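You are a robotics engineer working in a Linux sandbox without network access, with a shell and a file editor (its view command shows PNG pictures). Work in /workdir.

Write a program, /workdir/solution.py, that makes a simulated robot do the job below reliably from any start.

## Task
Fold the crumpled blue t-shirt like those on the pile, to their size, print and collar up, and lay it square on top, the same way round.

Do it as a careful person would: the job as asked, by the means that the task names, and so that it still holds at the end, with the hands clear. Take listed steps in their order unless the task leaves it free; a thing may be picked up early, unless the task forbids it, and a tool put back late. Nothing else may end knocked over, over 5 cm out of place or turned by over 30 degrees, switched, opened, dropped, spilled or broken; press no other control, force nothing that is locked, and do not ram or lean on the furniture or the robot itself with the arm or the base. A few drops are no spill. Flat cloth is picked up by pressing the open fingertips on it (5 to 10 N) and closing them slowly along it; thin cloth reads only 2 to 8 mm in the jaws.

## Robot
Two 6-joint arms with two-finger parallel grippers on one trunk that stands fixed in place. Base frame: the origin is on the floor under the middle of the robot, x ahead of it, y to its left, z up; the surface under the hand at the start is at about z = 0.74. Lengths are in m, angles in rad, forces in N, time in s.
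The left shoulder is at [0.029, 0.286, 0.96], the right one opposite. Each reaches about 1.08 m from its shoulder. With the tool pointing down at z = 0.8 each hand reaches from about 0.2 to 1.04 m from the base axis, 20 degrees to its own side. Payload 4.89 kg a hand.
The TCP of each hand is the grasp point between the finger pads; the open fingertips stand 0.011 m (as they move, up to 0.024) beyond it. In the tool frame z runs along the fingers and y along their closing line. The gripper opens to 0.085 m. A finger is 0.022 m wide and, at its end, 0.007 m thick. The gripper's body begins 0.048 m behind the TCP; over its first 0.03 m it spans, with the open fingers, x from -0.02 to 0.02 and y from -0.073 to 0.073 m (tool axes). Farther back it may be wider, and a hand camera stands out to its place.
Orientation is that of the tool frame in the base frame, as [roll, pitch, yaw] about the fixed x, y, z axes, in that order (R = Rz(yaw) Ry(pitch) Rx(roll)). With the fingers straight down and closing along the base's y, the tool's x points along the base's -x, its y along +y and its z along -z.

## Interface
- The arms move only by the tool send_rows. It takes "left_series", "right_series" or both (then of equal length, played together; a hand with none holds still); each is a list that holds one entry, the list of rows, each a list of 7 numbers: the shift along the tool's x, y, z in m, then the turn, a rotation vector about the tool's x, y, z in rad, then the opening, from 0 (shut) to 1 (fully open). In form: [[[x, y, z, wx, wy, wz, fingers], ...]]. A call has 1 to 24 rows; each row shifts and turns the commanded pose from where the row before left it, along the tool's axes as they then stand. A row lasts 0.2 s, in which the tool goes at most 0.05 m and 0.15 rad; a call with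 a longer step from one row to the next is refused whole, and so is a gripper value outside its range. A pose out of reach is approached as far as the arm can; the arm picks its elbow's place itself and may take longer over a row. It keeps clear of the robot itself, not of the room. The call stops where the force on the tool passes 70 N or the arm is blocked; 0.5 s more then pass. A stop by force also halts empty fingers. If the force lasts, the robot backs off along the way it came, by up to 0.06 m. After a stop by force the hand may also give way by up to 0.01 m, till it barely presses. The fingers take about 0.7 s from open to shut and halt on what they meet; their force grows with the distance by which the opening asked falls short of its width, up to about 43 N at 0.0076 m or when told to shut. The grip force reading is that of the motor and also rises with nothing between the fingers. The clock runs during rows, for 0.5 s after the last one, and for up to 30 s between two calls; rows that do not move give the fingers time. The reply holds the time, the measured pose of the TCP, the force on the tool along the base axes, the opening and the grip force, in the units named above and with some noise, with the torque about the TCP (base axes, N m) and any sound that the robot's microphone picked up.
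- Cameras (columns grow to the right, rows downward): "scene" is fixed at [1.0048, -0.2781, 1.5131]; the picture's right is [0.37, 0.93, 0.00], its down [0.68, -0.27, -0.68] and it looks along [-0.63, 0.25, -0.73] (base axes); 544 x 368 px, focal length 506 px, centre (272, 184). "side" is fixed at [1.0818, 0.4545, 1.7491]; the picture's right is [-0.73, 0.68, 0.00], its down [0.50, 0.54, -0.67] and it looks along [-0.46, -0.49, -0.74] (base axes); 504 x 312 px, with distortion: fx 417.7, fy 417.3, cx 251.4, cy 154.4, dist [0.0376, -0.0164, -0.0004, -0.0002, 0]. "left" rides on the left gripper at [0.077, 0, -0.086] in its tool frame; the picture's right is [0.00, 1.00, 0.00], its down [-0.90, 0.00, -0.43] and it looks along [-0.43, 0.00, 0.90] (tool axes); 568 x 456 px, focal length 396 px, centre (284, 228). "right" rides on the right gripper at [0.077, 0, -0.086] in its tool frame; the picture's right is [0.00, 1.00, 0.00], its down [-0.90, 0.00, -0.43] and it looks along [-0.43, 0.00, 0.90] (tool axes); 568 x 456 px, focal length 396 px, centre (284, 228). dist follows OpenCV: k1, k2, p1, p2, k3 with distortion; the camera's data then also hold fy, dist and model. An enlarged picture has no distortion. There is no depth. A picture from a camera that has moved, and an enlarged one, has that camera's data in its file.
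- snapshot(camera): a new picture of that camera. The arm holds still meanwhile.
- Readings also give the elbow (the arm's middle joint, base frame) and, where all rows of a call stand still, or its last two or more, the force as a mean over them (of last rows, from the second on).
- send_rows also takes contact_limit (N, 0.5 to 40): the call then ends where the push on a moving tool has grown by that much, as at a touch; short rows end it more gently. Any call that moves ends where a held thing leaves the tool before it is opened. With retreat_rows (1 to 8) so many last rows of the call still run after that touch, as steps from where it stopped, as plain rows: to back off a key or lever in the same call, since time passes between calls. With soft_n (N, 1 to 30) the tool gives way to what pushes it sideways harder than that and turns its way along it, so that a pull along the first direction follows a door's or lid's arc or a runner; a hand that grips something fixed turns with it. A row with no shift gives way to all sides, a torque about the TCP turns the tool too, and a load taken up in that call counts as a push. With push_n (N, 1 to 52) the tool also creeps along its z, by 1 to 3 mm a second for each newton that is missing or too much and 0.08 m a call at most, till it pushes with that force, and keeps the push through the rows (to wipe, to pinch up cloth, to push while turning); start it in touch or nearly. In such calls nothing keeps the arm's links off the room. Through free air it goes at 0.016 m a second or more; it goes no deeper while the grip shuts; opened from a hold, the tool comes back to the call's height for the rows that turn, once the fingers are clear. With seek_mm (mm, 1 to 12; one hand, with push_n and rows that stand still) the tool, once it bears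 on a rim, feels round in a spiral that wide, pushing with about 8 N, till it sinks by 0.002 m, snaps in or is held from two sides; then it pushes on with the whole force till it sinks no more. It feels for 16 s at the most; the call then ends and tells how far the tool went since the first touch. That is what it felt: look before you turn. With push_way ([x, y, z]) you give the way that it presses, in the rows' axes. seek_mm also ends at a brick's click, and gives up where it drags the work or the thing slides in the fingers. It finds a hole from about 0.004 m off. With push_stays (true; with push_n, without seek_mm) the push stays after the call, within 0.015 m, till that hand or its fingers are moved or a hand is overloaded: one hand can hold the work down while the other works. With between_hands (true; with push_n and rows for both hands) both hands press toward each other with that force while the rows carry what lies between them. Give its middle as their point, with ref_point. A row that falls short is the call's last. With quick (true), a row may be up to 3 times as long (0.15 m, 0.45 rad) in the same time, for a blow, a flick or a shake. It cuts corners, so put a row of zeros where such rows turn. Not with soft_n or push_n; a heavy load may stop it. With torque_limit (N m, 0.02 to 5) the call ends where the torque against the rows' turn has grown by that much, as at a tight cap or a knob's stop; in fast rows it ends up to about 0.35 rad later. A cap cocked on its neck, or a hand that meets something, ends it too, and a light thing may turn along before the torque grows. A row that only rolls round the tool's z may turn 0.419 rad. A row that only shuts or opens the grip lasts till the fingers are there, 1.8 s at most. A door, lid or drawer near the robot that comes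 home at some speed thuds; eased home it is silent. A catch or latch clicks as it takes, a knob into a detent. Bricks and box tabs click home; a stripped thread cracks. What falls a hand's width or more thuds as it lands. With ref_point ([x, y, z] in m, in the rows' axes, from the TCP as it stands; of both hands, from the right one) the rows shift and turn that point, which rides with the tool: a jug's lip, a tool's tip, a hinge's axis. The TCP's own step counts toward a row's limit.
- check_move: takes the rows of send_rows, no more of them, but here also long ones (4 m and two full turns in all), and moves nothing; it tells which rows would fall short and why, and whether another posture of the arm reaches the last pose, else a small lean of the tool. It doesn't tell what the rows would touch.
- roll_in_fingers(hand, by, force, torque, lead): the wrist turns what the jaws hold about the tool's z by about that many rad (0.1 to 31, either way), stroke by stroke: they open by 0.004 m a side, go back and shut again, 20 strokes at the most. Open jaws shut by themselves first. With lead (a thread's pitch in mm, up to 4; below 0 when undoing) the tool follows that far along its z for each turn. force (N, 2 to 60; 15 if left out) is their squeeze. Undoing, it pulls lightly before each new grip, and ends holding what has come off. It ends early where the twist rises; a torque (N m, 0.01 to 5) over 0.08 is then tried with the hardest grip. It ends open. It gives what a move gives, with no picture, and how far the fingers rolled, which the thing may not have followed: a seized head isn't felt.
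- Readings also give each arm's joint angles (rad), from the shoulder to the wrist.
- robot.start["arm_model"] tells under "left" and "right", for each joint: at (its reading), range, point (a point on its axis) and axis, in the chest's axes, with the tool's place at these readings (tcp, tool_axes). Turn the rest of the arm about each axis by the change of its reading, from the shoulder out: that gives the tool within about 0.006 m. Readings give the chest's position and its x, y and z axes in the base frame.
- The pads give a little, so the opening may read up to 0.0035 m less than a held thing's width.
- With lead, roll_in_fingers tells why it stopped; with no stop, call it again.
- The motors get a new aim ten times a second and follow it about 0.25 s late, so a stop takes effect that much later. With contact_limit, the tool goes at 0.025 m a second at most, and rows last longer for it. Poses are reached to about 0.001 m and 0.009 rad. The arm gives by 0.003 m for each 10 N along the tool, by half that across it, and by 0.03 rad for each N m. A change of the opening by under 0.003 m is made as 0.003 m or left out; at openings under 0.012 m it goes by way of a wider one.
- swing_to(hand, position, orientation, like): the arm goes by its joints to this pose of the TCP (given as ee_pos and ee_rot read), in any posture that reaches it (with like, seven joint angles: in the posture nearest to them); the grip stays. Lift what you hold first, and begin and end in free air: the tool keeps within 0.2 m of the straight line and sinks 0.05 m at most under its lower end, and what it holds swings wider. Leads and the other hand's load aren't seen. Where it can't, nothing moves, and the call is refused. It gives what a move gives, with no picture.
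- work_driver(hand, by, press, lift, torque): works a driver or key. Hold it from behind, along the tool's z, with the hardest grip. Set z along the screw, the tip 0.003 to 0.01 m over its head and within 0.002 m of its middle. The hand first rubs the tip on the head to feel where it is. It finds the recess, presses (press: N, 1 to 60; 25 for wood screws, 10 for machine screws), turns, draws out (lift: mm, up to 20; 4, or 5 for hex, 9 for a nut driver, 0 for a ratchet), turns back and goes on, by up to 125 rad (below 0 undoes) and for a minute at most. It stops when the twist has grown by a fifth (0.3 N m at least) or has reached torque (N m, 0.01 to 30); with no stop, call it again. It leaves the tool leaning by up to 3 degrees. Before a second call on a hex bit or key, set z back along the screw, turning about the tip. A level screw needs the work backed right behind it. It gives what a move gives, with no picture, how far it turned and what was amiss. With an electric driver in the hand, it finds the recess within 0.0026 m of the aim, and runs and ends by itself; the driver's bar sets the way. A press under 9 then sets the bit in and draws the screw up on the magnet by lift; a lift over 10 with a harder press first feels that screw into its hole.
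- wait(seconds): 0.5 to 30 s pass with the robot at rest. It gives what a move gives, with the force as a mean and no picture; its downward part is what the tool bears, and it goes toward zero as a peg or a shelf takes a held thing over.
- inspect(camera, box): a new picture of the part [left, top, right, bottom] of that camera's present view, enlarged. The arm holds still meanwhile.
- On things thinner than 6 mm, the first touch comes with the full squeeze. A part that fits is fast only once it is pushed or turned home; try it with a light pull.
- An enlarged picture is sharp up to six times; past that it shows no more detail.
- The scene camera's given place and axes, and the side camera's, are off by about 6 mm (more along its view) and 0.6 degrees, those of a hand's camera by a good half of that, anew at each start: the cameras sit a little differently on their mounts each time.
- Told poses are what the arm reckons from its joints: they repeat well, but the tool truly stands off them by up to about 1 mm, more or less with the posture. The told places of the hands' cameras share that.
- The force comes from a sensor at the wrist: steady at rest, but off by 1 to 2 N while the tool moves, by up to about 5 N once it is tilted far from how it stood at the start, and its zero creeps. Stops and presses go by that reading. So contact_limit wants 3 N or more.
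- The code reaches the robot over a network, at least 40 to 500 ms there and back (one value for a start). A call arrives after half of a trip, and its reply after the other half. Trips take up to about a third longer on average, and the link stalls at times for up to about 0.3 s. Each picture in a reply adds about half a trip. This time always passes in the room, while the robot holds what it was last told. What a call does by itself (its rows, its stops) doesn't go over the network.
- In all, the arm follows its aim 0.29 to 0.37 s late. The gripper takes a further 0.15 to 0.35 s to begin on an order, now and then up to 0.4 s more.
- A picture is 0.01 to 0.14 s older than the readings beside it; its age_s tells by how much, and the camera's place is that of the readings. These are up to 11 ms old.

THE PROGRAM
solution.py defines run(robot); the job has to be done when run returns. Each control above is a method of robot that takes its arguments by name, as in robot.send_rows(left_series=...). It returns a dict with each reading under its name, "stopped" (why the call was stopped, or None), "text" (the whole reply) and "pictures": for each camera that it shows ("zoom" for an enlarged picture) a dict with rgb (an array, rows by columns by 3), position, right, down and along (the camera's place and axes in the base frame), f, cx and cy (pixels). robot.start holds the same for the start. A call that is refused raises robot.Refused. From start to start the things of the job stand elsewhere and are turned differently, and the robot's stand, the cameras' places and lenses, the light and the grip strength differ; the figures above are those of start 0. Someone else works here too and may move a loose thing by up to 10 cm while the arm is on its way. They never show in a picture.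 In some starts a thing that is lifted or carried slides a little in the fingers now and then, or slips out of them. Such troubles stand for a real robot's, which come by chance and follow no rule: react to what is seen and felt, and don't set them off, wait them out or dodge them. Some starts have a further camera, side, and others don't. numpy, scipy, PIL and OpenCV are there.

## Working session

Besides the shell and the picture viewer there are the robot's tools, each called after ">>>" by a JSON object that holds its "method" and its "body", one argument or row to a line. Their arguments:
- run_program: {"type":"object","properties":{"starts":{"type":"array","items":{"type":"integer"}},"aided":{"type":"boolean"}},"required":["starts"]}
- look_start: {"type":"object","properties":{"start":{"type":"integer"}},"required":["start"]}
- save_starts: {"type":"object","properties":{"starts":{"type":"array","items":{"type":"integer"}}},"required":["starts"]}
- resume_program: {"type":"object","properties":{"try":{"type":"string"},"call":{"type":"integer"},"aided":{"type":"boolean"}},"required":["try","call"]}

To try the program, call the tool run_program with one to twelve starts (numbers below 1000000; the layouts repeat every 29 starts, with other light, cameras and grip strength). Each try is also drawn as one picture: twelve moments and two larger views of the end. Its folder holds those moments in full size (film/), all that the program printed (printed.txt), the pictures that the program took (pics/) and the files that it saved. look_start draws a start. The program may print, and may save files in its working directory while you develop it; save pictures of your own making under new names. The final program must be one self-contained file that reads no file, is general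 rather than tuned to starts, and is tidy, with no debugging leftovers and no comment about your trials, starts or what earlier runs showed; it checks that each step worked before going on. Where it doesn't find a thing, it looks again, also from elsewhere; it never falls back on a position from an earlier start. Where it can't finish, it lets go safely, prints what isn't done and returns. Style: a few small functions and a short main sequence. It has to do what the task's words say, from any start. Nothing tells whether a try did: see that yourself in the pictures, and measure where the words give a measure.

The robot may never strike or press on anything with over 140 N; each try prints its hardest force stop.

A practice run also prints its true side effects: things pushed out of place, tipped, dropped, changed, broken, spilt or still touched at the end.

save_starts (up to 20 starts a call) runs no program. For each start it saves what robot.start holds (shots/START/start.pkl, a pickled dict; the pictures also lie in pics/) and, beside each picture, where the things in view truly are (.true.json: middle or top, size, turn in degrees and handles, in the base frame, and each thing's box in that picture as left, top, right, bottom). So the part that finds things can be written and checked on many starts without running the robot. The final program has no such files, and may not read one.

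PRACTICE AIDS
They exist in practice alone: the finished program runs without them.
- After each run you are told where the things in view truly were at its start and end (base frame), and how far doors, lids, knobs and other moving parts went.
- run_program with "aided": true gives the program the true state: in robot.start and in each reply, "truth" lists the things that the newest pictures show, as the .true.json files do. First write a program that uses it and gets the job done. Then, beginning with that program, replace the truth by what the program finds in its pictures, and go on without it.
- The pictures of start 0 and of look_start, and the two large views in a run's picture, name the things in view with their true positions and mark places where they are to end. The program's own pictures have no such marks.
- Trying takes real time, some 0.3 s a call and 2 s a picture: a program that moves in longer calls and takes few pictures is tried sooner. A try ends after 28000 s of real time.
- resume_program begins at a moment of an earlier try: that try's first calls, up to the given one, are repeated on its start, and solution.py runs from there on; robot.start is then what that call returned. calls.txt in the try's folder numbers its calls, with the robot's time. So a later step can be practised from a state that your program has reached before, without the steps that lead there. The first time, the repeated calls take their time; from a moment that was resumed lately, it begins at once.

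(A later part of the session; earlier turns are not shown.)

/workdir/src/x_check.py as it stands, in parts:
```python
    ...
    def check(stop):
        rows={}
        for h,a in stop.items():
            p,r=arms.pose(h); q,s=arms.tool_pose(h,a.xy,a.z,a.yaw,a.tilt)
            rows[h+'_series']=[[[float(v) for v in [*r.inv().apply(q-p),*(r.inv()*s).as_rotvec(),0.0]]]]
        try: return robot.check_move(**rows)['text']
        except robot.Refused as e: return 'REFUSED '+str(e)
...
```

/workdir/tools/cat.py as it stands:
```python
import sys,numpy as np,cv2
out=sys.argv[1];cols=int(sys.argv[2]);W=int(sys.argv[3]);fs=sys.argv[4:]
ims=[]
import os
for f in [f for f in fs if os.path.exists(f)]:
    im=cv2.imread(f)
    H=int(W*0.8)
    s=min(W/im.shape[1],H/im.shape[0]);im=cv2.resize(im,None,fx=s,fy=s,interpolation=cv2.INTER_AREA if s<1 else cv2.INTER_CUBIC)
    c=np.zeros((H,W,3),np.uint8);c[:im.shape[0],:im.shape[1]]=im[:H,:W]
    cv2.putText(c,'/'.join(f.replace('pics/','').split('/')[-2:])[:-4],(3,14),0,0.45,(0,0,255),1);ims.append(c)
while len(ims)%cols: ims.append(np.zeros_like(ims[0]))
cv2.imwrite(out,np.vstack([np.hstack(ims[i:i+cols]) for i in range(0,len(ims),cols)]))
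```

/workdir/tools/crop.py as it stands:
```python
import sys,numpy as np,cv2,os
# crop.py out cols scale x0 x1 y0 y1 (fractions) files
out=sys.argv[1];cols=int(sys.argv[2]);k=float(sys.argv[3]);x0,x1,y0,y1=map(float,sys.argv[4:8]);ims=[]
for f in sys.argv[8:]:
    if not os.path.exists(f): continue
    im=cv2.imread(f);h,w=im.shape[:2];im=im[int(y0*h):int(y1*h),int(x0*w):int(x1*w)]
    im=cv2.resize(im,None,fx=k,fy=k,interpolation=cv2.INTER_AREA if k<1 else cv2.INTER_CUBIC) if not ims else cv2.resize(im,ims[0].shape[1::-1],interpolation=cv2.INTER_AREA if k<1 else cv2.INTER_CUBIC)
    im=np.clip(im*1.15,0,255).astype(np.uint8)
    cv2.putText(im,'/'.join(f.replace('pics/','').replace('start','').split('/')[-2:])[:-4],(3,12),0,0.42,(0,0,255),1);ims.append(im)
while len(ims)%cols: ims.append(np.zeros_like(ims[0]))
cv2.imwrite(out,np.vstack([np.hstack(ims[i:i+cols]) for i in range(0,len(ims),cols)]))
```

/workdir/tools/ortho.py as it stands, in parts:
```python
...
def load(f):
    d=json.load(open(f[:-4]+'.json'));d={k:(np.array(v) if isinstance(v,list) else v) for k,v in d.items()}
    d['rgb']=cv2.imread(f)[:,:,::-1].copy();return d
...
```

```bash
cd /workdir && head -3 runs/034_start46/check.txt; python - <<'E'
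import re
for l in open('/workdir/runs/034_start46/check.txt'):
    w=l.split()
    n=4 if w[0]=='lay' else 3
    t=' '.join(w[n:])
    m=re.findall(r'(left|right)[^/]*?(would meet the [a-z\' ]+|out of reach|limit)[^/]*?short by ([\d.]+)',t)
    print(*w[:n],m or t[:60])
E
```

```text
lay -28 0.42 -0.62 left hand would fall short: row 1 (row 1: the arm would meet the other arm; short by 0.012 m and 0.017 rad; another posture of the arm reaches the last pose)
lay -28 0.42 -0.55 every row is in reach
lay -28 0.42 -0.48 every row is in reach
lay -28 0.42 -0.62 [('left', 'would meet the other arm', '0.012')]
lay -28 0.42 -0.55 every row is in reach
lay -28 0.42 -0.48 every row is in reach
lay -28 0.42 -0.41 [('right', "would meet the robot's body", '0.009')]
lay -28 0.42 -0.34 [('right', "would meet the robot's body", '0.005')]
lay -28 0.42 -0.25 every row is in reach
lay -28 0.48 -0.62 every row is in reach
lay -28 0.48 -0.55 every row is in reach
lay -28 0.48 -0.48 every row is in reach
lay -28 0.48 -0.41 every row is in reach
lay -28 0.48 -0.34 every row is in reach
lay -28 0.48 -0.25 every row is in reach
lay -28 0.56 -0.62 every row is in reach
lay -28 0.56 -0.55 every row is in reach
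lay -28 0.56 -0.48 every row is in reach
lay -28 0.56 -0.41 every row is in reach
lay -28 0.56 -0.34 every row is in reach
lay -28 0.56 -0.25 every row is in reach
lay -28 0.66 -0.62 every row is in reach
lay -28 0.66 -0.55 every row is in reach
lay -28 0.66 -0.48 every row is in reach
lay -28 0.66 -0.41 every row is in reach
lay -28 0.66 -0.34 every row is in reach
lay -28 0.66 -0.25 every row is in reach
lay 0 0.42 -0.62 [('left', 'would meet the other arm', '0.068'), ('right', 'would meet the other arm', '0.062')]
lay 0 0.42 -0.55 [('left', 'would meet the other arm', '0.031'), ('right', 'would meet the other arm', '0.011')]
lay 0 0.42 -0.48 every row is in reach
lay 0 0.42 -0.41 every row is in reach
lay 0 0.42 -0.34 every row is in reach
lay 0 0.42 -0.25 every row is in reach
lay 0 0.48 -0.62 [('left', 'would meet the other arm', '0.016')]
lay 0 0.48 -0.55 every row is in reach
lay 0 0.48 -0.48 every row is in reach
lay 0 0.48 -0.41 every row is in reach
lay 0 0.48 -0.34 every row is in reach
lay 0 0.48 -0.25 every row is in reach
lay 0 0.56 -0.62 every row is in reach
lay 0 0.56 -0.55 every row is in reach
lay 0 0.56 -0.48 every row is in reach
lay 0 0.56 -0.41 every row is in reach
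lay 0 0.56 -0.34 every row is in reach
lay 0 0.56 -0.25 every row is in reach
lay 0 0.66 -0.62 every row is in reach
lay 0 0.66 -0.55 every row is in reach
lay 0 0.66 -0.48 every row is in reach
lay 0 0.66 -0.41 every row is in reach
lay 0 0.66 -0.34 every row is in reach
lay 0 0.66 -0.25 every row is in reach
lay 15 0.42 -0.62 [('left', 'would meet the other arm', '0.095'), ('right', 'would meet the other arm', '0.036')]
lay 15 0.42 -0.55 [('left', 'would meet the other arm', '0.055'), ('right', 'would meet the other arm', '0.035')]
lay 15 0.42 -0.48 [('left', 'would meet the other arm', '0.031')]
lay 15 0.42 -0.41 every row is in reach
lay 15 0.42 -0.34 every row is in reach
lay 15 0.42 -0.25 every row is in reach
lay 15 0.48 -0.62 [('left', 'would meet the other arm', '0.038'), ('right', 'would meet the other arm', '0.028')]
lay 15 0.48 -0.55 [('left', 'would meet the other arm', '0.009')]
lay 15 0.48 -0.48 every row is in reach
lay 15 0.48 -0.41 every row is in reach
lay 15 0.48 -0.34 every row is in reach
lay 15 0.48 -0.25 every row is in reach
lay 15 0.56 -0.62 every row is in reach
lay 15 0.56 -0.55 every row is in reach
lay 15 0.56 -0.48 every row is in reach
lay 15 0.56 -0.41 every row is in reach
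lay 15 0.56 -0.34 every row is in reach
lay 15 0.56 -0.25 every row is in reach
lay 15 0.66 -0.62 every row is in reach
lay 15 0.66 -0.55 every row is in reach
lay 15 0.66 -0.48 every row is in reach
lay 15 0.66 -0.41 every row is in reach
lay 15 0.66 -0.34 every row is in reach
lay 15 0.66 -0.25 every row is in reach
lay 28 0.42 -0.62 [('left', 'would meet the other arm', '0.109'), ('right', 'would meet the other arm', '0.08')]
lay 28 0.42 -0.55 [('left', 'would meet the other arm', '0.074'), ('right', 'would meet the other arm', '0.052')]
lay 28 0.42 -0.48 [('left', 'would meet the other arm', '0.087')]
lay 28 0.42 -0.41 [('left', 'would meet the other arm', '0.045')]
lay 28 0.42 -0.34 every row is in reach
lay 28 0.42 -0.25 every row is in reach
lay 28 0.48 -0.62 [('left', 'would meet the other arm', '0.043'), ('right', 'would meet the other arm', '0.032')]
lay 28 0.48 -0.55 [('left', 'would meet the other arm', '0.027'), ('right', 'would meet the other arm', '0.018')]
lay 28 0.48 -0.48 [('left', 'would meet the other arm', '0.025')]
lay 28 0.48 -0.41 [('left', 'would meet the other arm', '0.015')]
lay 28 0.48 -0.34 every row is in reach
lay 28 0.48 -0.25 every row is in reach
lay 28 0.56 -0.62 every row is in reach
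lay 28 0.56 -0.55 every row is in reach
lay 28 0.56 -0.48 every row is in reach
lay 28 0.56 -0.41 every row is in reach
lay 28 0.56 -0.34 every row is in reach
lay 28 0.56 -0.25 every row is in reach
lay 28 0.66 -0.62 left hand would fall short: row 1 (row 1: joint 3 at its end
lay 28 0.66 -0.55 every row is in reach
lay 28 0.66 -0.48 every row is in reach
lay 28 0.66 -0.41 every row is in reach
lay 28 0.66 -0.34 every row is in reach
lay 28 0.66 -0.25 every row is in reach
near 0.3 -0.1 every row is in reach
near 0.3 0.0 every row is in reach
near 0.3 0.1 every row is in reach
near 0.3 0.2 [('left', "would meet the robot's body", '0.042')]
near 0.3 0.3 [('left', "would meet the robot's body", '0.082')]
near 0.33 -0.1 every row is in reach
near 0.33 0.0 every row is in reach
near 0.33 0.1 every row is in reach
near 0.33 0.2 [('left', "would meet the robot's body", '0.022')]
near 0.33 0.3 [('left', "would meet the robot's body", '0.059')]
near 0.36 -0.1 every row is in reach
near 0.36 0.0 every row is in reach
near 0.36 0.1 every row is in reach
near 0.36 0.2 every row is in reach
near 0.36 0.3 [('left', "would meet the robot's body", '0.035')]
near 0.39 -0.1 every row is in reach
near 0.39 0.0 every row is in reach
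near 0.39 0.1 every row is in reach
near 0.39 0.2 every row is in reach
near 0.39 0.3 [('left', "would meet the robot's body", '0.006')]
```

```bash
cd /workdir && sed -n '/^#94 /,/^#101 /p' runs/033_start45/log.txt | cut -c1-250;  sed -n '/^#93 /,/^#100 /p' runs/033_start50/log.txt | cut -c1-250; grep -h -A3 '>> strip' runs/033*/log.txt | grep -v strip | grep gaps | tr '\n' ' '; for d in runs/033_*; do grep -A4 '>> strip' $d/log.txt | grep gaps | tr '\n' ' '; done; python tools/crop.py view/a.png 4 1.3 0.25 0.75 0.5 1.0 runs/033_start45/d1[12]* runs/033_start50/d1[12]* runs/033_start47/d11* runs/033_start42/d11* runs/033_start38/d11* runs/033_start44/d11*
```

```text
#94 t=182.3 real=5/744 send_rows [16]   L [0.3669, 0.194, 0.7767] F[0.0, 0.6, -0.2] gap 0.0484 0.0 | R [0.3681, 0.0382, 0.775] F[0.7, 0.6, 0.6] gap 0.0484 0.1
#95 t=185.0 real=20/765 send_rows [7] {'push_n': 7}  L [0.3946, 0.1927, 0.7663] F[-0.9, 0.5, 5.2] gap 0.0 33.6 | R [0.3952, 0.0374, 0.7679] F[-0.2, 0.7, 2.6] gap 0.0035 42.0
>> gaps [0.0, 3.5]
#96 t=187.1 real=13/777 send_rows [1]   L [0.3942, 0.1926, 0.7669] F[0.4, 0.3, 1.2] gap 0.0488 0.0 | R [0.3948, 0.0372, 0.7672] F[1.4, 0.6, 2.0] gap 0.048 0.0
>> MISS
#97 t=191.2 real=9/787 send_rows [17]   L [0.4403, 0.0994, 1.2913] F[-0.2, 0.4, -1.5] gap 0.0827 0.1 | R [0.4498, -0.4796, 1.0751] F[0.8, -0.2, 0.1] gap 0.048 0.1
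#98 t=None real=1/787 snapshot  {'camera': 'left'}  
      note taken
>> body 0.199 0.464 0.394 -4.189
>> neck -0.001 0.106 -0.006
>> strip 0.464 0.199 0.209 0.19 -1.897
#99 t=196.0 real=7/795 send_rows [16]   L [0.3817, 0.1886, 0.7767] F[0.0, 0.4, -0.5] gap 0.0476 0.0 | R [0.3813, 0.0335, 0.7757] F[0.3, -0.1, 0.4] gap 0.048 0.1
#100 t=198.7 real=22/816 send_rows [7] {'push_n': 7}  L [0.4091, 0.1876, 0.7673] F[0.1, 0.7, 6.2] gap 0.0035 41.8 | R [0.4082, 0.0332, 0.7675] F[-0.2, 0.3, 2.5] gap 0.0035 41.5
>> gaps [3.5, 3.5]
#101 t=204.0 real=44/860 send_rows [23]   L [0.781, 0.1814, 0.7872] F[0.0, 0.4, 0.5] gap 0.0035 41.8 | R [0.7754, 0.0219, 0.7901] F[0.2, 0.5, 0.5] gap 0.0031 41.6
#93 t=192.3 real=5/809 send_rows [16]   L [0.3418, 0.1813, 0.7771] F[0.0, -0.1, 0.6] gap 0.0481 0.0 | R [0.343, 0.0255, 0.7741] F[0.3, 0.4, 0.0] gap 0.0467 0.0
#94 t=195.1 real=19/827 send_rows [7] {'push_n': 7}  L [0.3699, 0.1799, 0.7664] F[-1.0, 0.3, 7.6] gap 0.0 22.4 | R [0.3698, 0.025, 0.7679] F[-0.5, -0.3, 1.8] gap 0.0036 26.9
>> gaps [0.0, 3.6]
#95 t=197.8 real=21/849 send_rows [1]   L [0.3701, 0.1798, 0.7678] F[0.1, 0.0, 3.1] gap 0.0488 0.1 | R [0.37, 0.0244, 0.7671] F[-0.4, 0.3, 0.5] gap 0.0485 0.0
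>> MISS
#96 t=201.9 real=20/869 send_rows [17]   L [0.4301, 0.091, 1.2897] F[0.0, 0.8, -0.1] gap 0.0851 0.1 | R [0.4485, -0.4909, 1.074] F[0.0, 1.0, -0.3] gap 0.0485 0.0
#97 t=None real=3/871 snapshot  {'camera': 'left'}  
      note taken
>> body 0.199 0.492 -1.753 -5.31
>> neck 0.004 0.106 -0.007
>> strip 0.492 0.199 0.217 0.196 -3.531
#98 t=206.3 real=6/877 send_rows [16]   L [0.3123, 0.2062, 0.778] F[0.3, -0.1, 0.5] gap 0.0481 0.0 | R [0.3216, 0.0491, 0.7754] F[0.2, 0.4, -0.2] gap 0.0485 0.0
#99 t=209.2 real=22/899 send_rows [7] {'push_n': 7}  L [0.3392, 0.2045, 0.7684] F[-1.7, 0.0, 6.3] gap 0.0021 27.0 | R [0.349, 0.0472, 0.7671] F[0.2, 0.0, 4.2] gap 0.004 27.0
>> gaps [2.1, 4.0]
#100 t=214.9 real=52/951 send_rows [24]   L [0.7423, 0.1758, 0.7877] F[0.0, 1.2, 1.0] gap 0.0021 27.0 | R [0.7326, 0.0191, 0.7871] F[-0.4, 0.3, 1.2] gap 0.004 27.2
>> gaps [4.5, 2.9] >> gaps [2.5, 4.3] >> gaps [2.5, 3.2] >> gaps [3.1, 2.3] >> gaps [0.0, 3.5] >> gaps [3.5, 3.5] >> gaps [4.8, 2.9] >> gaps [2.8, 2.4] >> gaps [1.9, 3.8] >> gaps [0.0, 3.6] >> gaps [2.1, 4.0] >> gaps [2.9, 3.9] >> gaps [4.5, 2.9] >> gaps [2.5, 5.5] >> gaps [2.5, 4.3] >> gaps [2.5, 3.2] >> gaps [3.1, 2.3] >> gaps [0.0, 4.7] >> gaps [0.0, 3.9] >> gaps [0.0, 3.5] >> gaps [3.5, 3.5] >> gaps [4.8, 2.9] >> gaps [2.8, 2.4] >> gaps [1.9, 3.8] >> gaps [0.0, 3.6] >> gaps [2.1, 4.0] >> gaps [2.9, 3.9] 
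```

View /workdir/view/a.png

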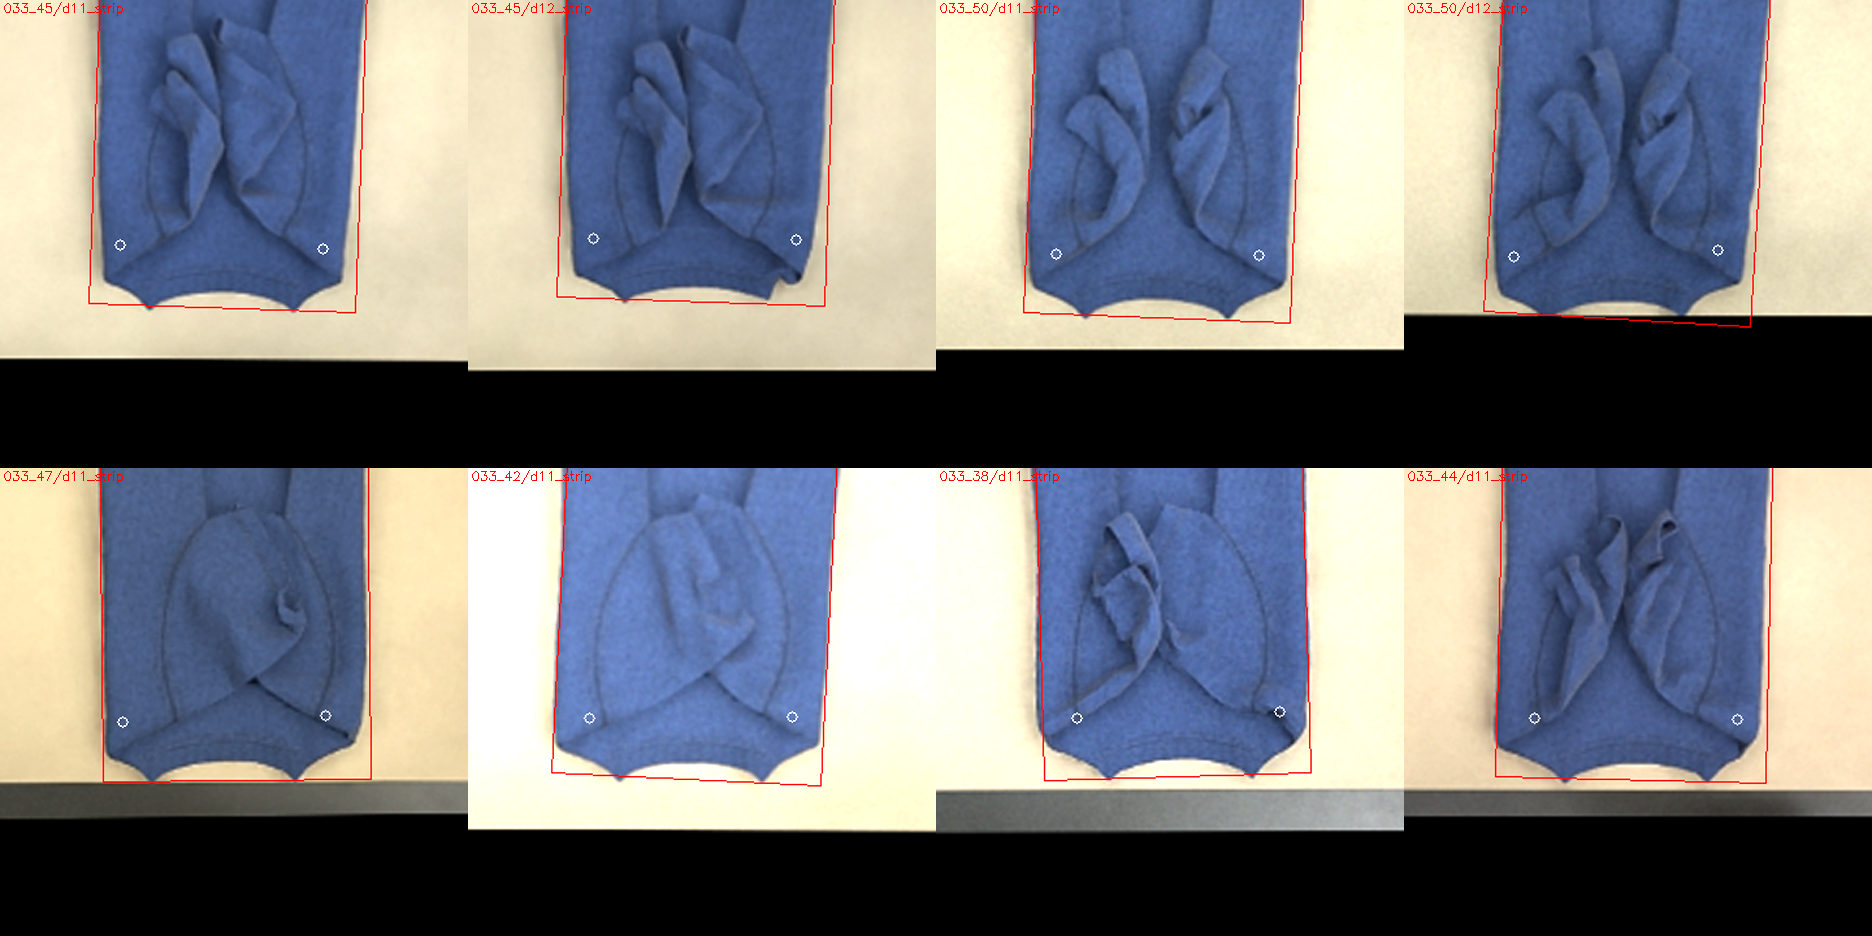

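```bash
cd /workdir && cat tools/t9.py; python - <<'E'
import pickle,numpy as np
T=pickle.load(open('tools/tables.pkl','rb'))
for s in range(29):
    t=T[s]; b=t['box']; 
    print(s,np.round(t['pile'],2),round(np.degrees(t['yaw'])),np.round(b,2).tolist(), {k:np.round(v,2) for k,v in t.items() if k not in('pile','yaw','box')})
E
python tools/cat.py view/a.png 3 600 shots/22/pics/*.png; ls shots/22/pics
```

```text
import sys,glob,pickle,time;sys.path.insert(0,'tools')
exec(open('src/main.py').read());exec(open('tools/dev.py').read())
note=lambda *a:None; show=lambda *a,**k:None
T=pickle.load(open('tools/tables.pkl','rb'))
class R: start=pickle.load(open('shots/0/start.pkl','rb'))
arms=Arms(R)
for s in range(29):
    t=T[s];F=Frame(t['pile'],np.array([np.cos(t['yaw']),np.sin(t['yaw'])]));pile=Packet(F,0.239,0.206,0.78,None)
    top=filled(t['box']);S=plan_site(arms,top,pile);pk=Packet(Frame(S.at(0.11,0),S.u),0.245,0.21,None,None)
    out=[]
    for REACH in (1.05,1.0):
        st=plan_stand(arms,Desk(top,pile,S),pk);out.append((np.round(F.local(st),2).tolist(),round(float(arms.reach('left',st+F.at(0.14,0.08)-F.origin)),2)))
    print(s,S.origin.round(2),out)
0 [ 0.61 -0.32] -3 [[0.4099999964237213, -0.7400000095367432], [1.1100000143051147, -0.7400000095367432], [1.1100000143051147, 0.6499999761581421], [0.4099999964237213, 0.6499999761581421]] {'heap': array([ 0.6 , -0.06])}
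1 [ 0.81 -0.24] -14 [[0.49000000953674316, 0.75], [0.5099999904632568, -0.6700000166893005], [1.2100000381469727, -0.6600000262260437], [1.2000000476837158, 0.7599999904632568]] {'heap': array([0.74, 0.06])}
2 [ 0.54 -0.31] 3 [[0.20000000298023224, 0.75], [0.20000000298023224, -0.6499999761581421], [0.9200000166893005, -0.6499999761581421], [0.9200000166893005, 0.75]] {'heap': array([0.44, 0.06])}
3 [ 0.68 -0.18] 26 [[0.3499999940395355, 0.8999999761581421], [0.3499999940395355, -0.5], [1.059999942779541, -0.5], [1.059999942779541, 0.8999999761581421]] {'heap': array([0.56, 0.18])}
4 [ 0.68 -0.42] -16 [[0.4099999964237213, -0.75], [1.1200000047683716, -0.75], [1.1200000047683716, 0.6600000262260437], [0.4099999964237213, 0.6600000262260437]] {'heap': array([ 0.64, -0.04])}
5 [ 0.73 -0.3 ] -30 [[0.44999998807907104, 0.699999988079071], [0.46000000834465027, -0.699999988079071], [1.1699999570846558, -0.699999988079071], [1.159999966621399, 0.699999988079071]] {'heap': array([0.64, 0.08])}
6 [ 0.84 -0.38] -24 [[0.5, 0.6600000262260437], [0.5, -0.75], [1.2100000381469727, -0.75], [1.2100000381469727, 0.6600000262260437]] {'heap': array([ 0.72, -0.03])}
7 [ 0.7  -0.35] 29 [[0.4099999964237213, -0.7400000095367432], [1.1100000143051147, -0.7400000095367432], [1.1100000143051147, 0.6499999761581421], [0.4099999964237213, 0.6499999761581421]] {'heap': array([0.57, 0.02])}
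8 [ 0.73 -0.34] -24 [[0.5, 0.75], [0.5, -0.6499999761581421], [1.2000000476837158, -0.6499999761581421], [1.2000000476837158, 0.75]] {'heap': array([0.71, 0.14])}
9 [ 0.72 -0.48] 28 [[0.44999998807907104, -0.8999999761581421], [1.149999976158142, -0.9100000262260437], [1.159999966621399, 0.5], [0.46000000834465027, 0.5]] {'heap': array([ 0.65, -0.2 ])}
10 [ 0.68 -0.28] 30 [[0.36000001430511475, 0.8100000023841858], [0.36000001430511475, -0.6000000238418579], [1.0700000524520874, -0.6000000238418579], [1.0700000524520874, 0.8100000023841858]] {'heap': array([0.57, 0.1 ])}
11 [ 0.66 -0.34] -11 [[0.4099999964237213, 0.6499999761581421], [0.41999998688697815, -0.75], [1.1200000047683716, -0.75], [1.1100000143051147, 0.6600000262260437]] {'heap': array([ 0.62, -0.06])}
12 [ 0.54 -0.31] 12 [[0.30000001192092896, -0.6600000262260437], [1.0199999809265137, -0.6600000262260437], [1.0199999809265137, 0.7400000095367432], [0.30000001192092896, 0.7400000095367432]] {'heap': array([0.53, 0.05])}
13 [ 0.55 -0.42] -17 [[0.30000001192092896, 0.6499999761581421], [0.3100000023841858, -0.7599999904632568], [1.0099999904632568, -0.75], [1.0, 0.6499999761581421]] {'heap': array([0.55, 0.04])}
14 [ 0.67 -0.11] 19 [[0.4000000059604645, 0.9599999785423279], [0.4000000059604645, -0.46000000834465027], [1.1200000047683716, -0.46000000834465027], [1.1200000047683716, 0.9599999785423279]] {'heap': array([0.65, 0.32])}
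15 [ 0.56 -0.24] -27 [[0.30000001192092896, -0.6499999761581421], [1.0, -0.6499999761581421], [1.0, 0.75], [0.30000001192092896, 0.75]] {'heap': array([0.56, 0.12])}
16 [ 0.53 -0.34] -2 [[0.23999999463558197, -0.75], [0.9200000166893005, -0.75], [0.9200000166893005, 0.6600000262260437], [0.23999999463558197, 0.6600000262260437]] {'heap': array([ 0.46, -0.02])}
17 [ 0.44 -0.48] 27 [[0.20999999344348907, -0.8600000143051147], [0.9200000166893005, -0.8600000143051147], [0.9200000166893005, 0.5600000023841858], [0.20999999344348907, 0.5600000023841858]] {'heap': array([ 0.42, -0.06])}
18 [ 0.61 -0.28] -6 [[0.4000000059604645, -0.75], [1.100000023841858, -0.75], [1.100000023841858, 0.6499999761581421], [0.4000000059604645, 0.6499999761581421]] {'heap': array([ 0.66, -0.04])}
19 [ 0.59 -0.63] -11 [[0.3100000023841858, 0.46000000834465027], [0.3100000023841858, -0.949999988079071], [1.0199999809265137, -0.949999988079071], [1.0199999809265137, 0.46000000834465027]] {'heap': array([ 0.57, -0.25])}
20 [ 0.66 -0.28] -1 [[0.4099999964237213, 0.6499999761581421], [0.4099999964237213, -0.75], [1.1100000143051147, -0.75], [1.1100000143051147, 0.6499999761581421]] {'heap': array([0.64, 0.05])}
21 [ 0.44 -0.34] 1 [[0.25999999046325684, -0.800000011920929], [0.9599999785423279, -0.800000011920929], [0.9599999785423279, 0.6100000143051147], [0.25999999046325684, 0.6100000143051147]] {'heap': array([ 0.46, -0.05])}
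22 [ 0.62 -0.1 ] -33 [[0.12999999523162842, -0.12999999523162842], [0.7200000286102295, -0.7200000286102295], [1.7400000095367432, 0.30000001192092896], [1.149999976158142, 0.8899999856948853]] {'heap': array([0.84, 0.17])}
23 [ 0.74 -0.42] 11 [[0.46000000834465027, -0.800000011920929], [1.159999966621399, -0.800000011920929], [1.159999966621399, 0.6299999952316284], [0.46000000834465027, 0.6299999952316284]] {'heap': array([ 0.63, -0.02])}
24 [ 0.6  -0.32] -2 [[0.30000001192092896, 0.6399999856948853], [0.3100000023841858, -0.7599999904632568], [1.0199999809265137, -0.75], [1.0099999904632568, 0.6499999761581421]] {'heap': array([ 0.53, -0.08])}
25 [ 0.43 -0.39] 10 [[0.20999999344348907, -0.7599999904632568], [0.9200000166893005, -0.7599999904632568], [0.9200000166893005, 0.6499999761581421], [0.20999999344348907, 0.6499999761581421]] {'heap': array([ 0.38, -0.06])}
26 [ 0.73 -0.42] -17 [[0.5, -0.75], [1.190000057220459, -0.75], [1.190000057220459, 0.6600000262260437], [0.5, 0.6600000262260437]] {'heap': array([ 0.78, -0.07])}
27 [ 0.68 -0.6 ] 20 [[0.3499999940395355, -1.0], [1.059999942779541, -1.0], [1.059999942779541, 0.4000000059604645], [0.3499999940395355, 0.4000000059604645]] {'heap': array([ 0.56, -0.33])}
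28 [ 0.62 -0.21] 11 [[0.3100000023841858, 0.75], [0.3100000023841858, -0.6600000262260437], [1.0199999809265137, -0.6600000262260437], [1.0099999904632568, 0.75]] {'heap': array([0.52, 0.14])}
000_left.json
000_left.png
000_left.true.json
000_right.json
000_right.png
000_right.true.json
000_scene.json
000_scene.png
000_scene.true.json
000_side.json
000_side.png
000_side.true.json
```

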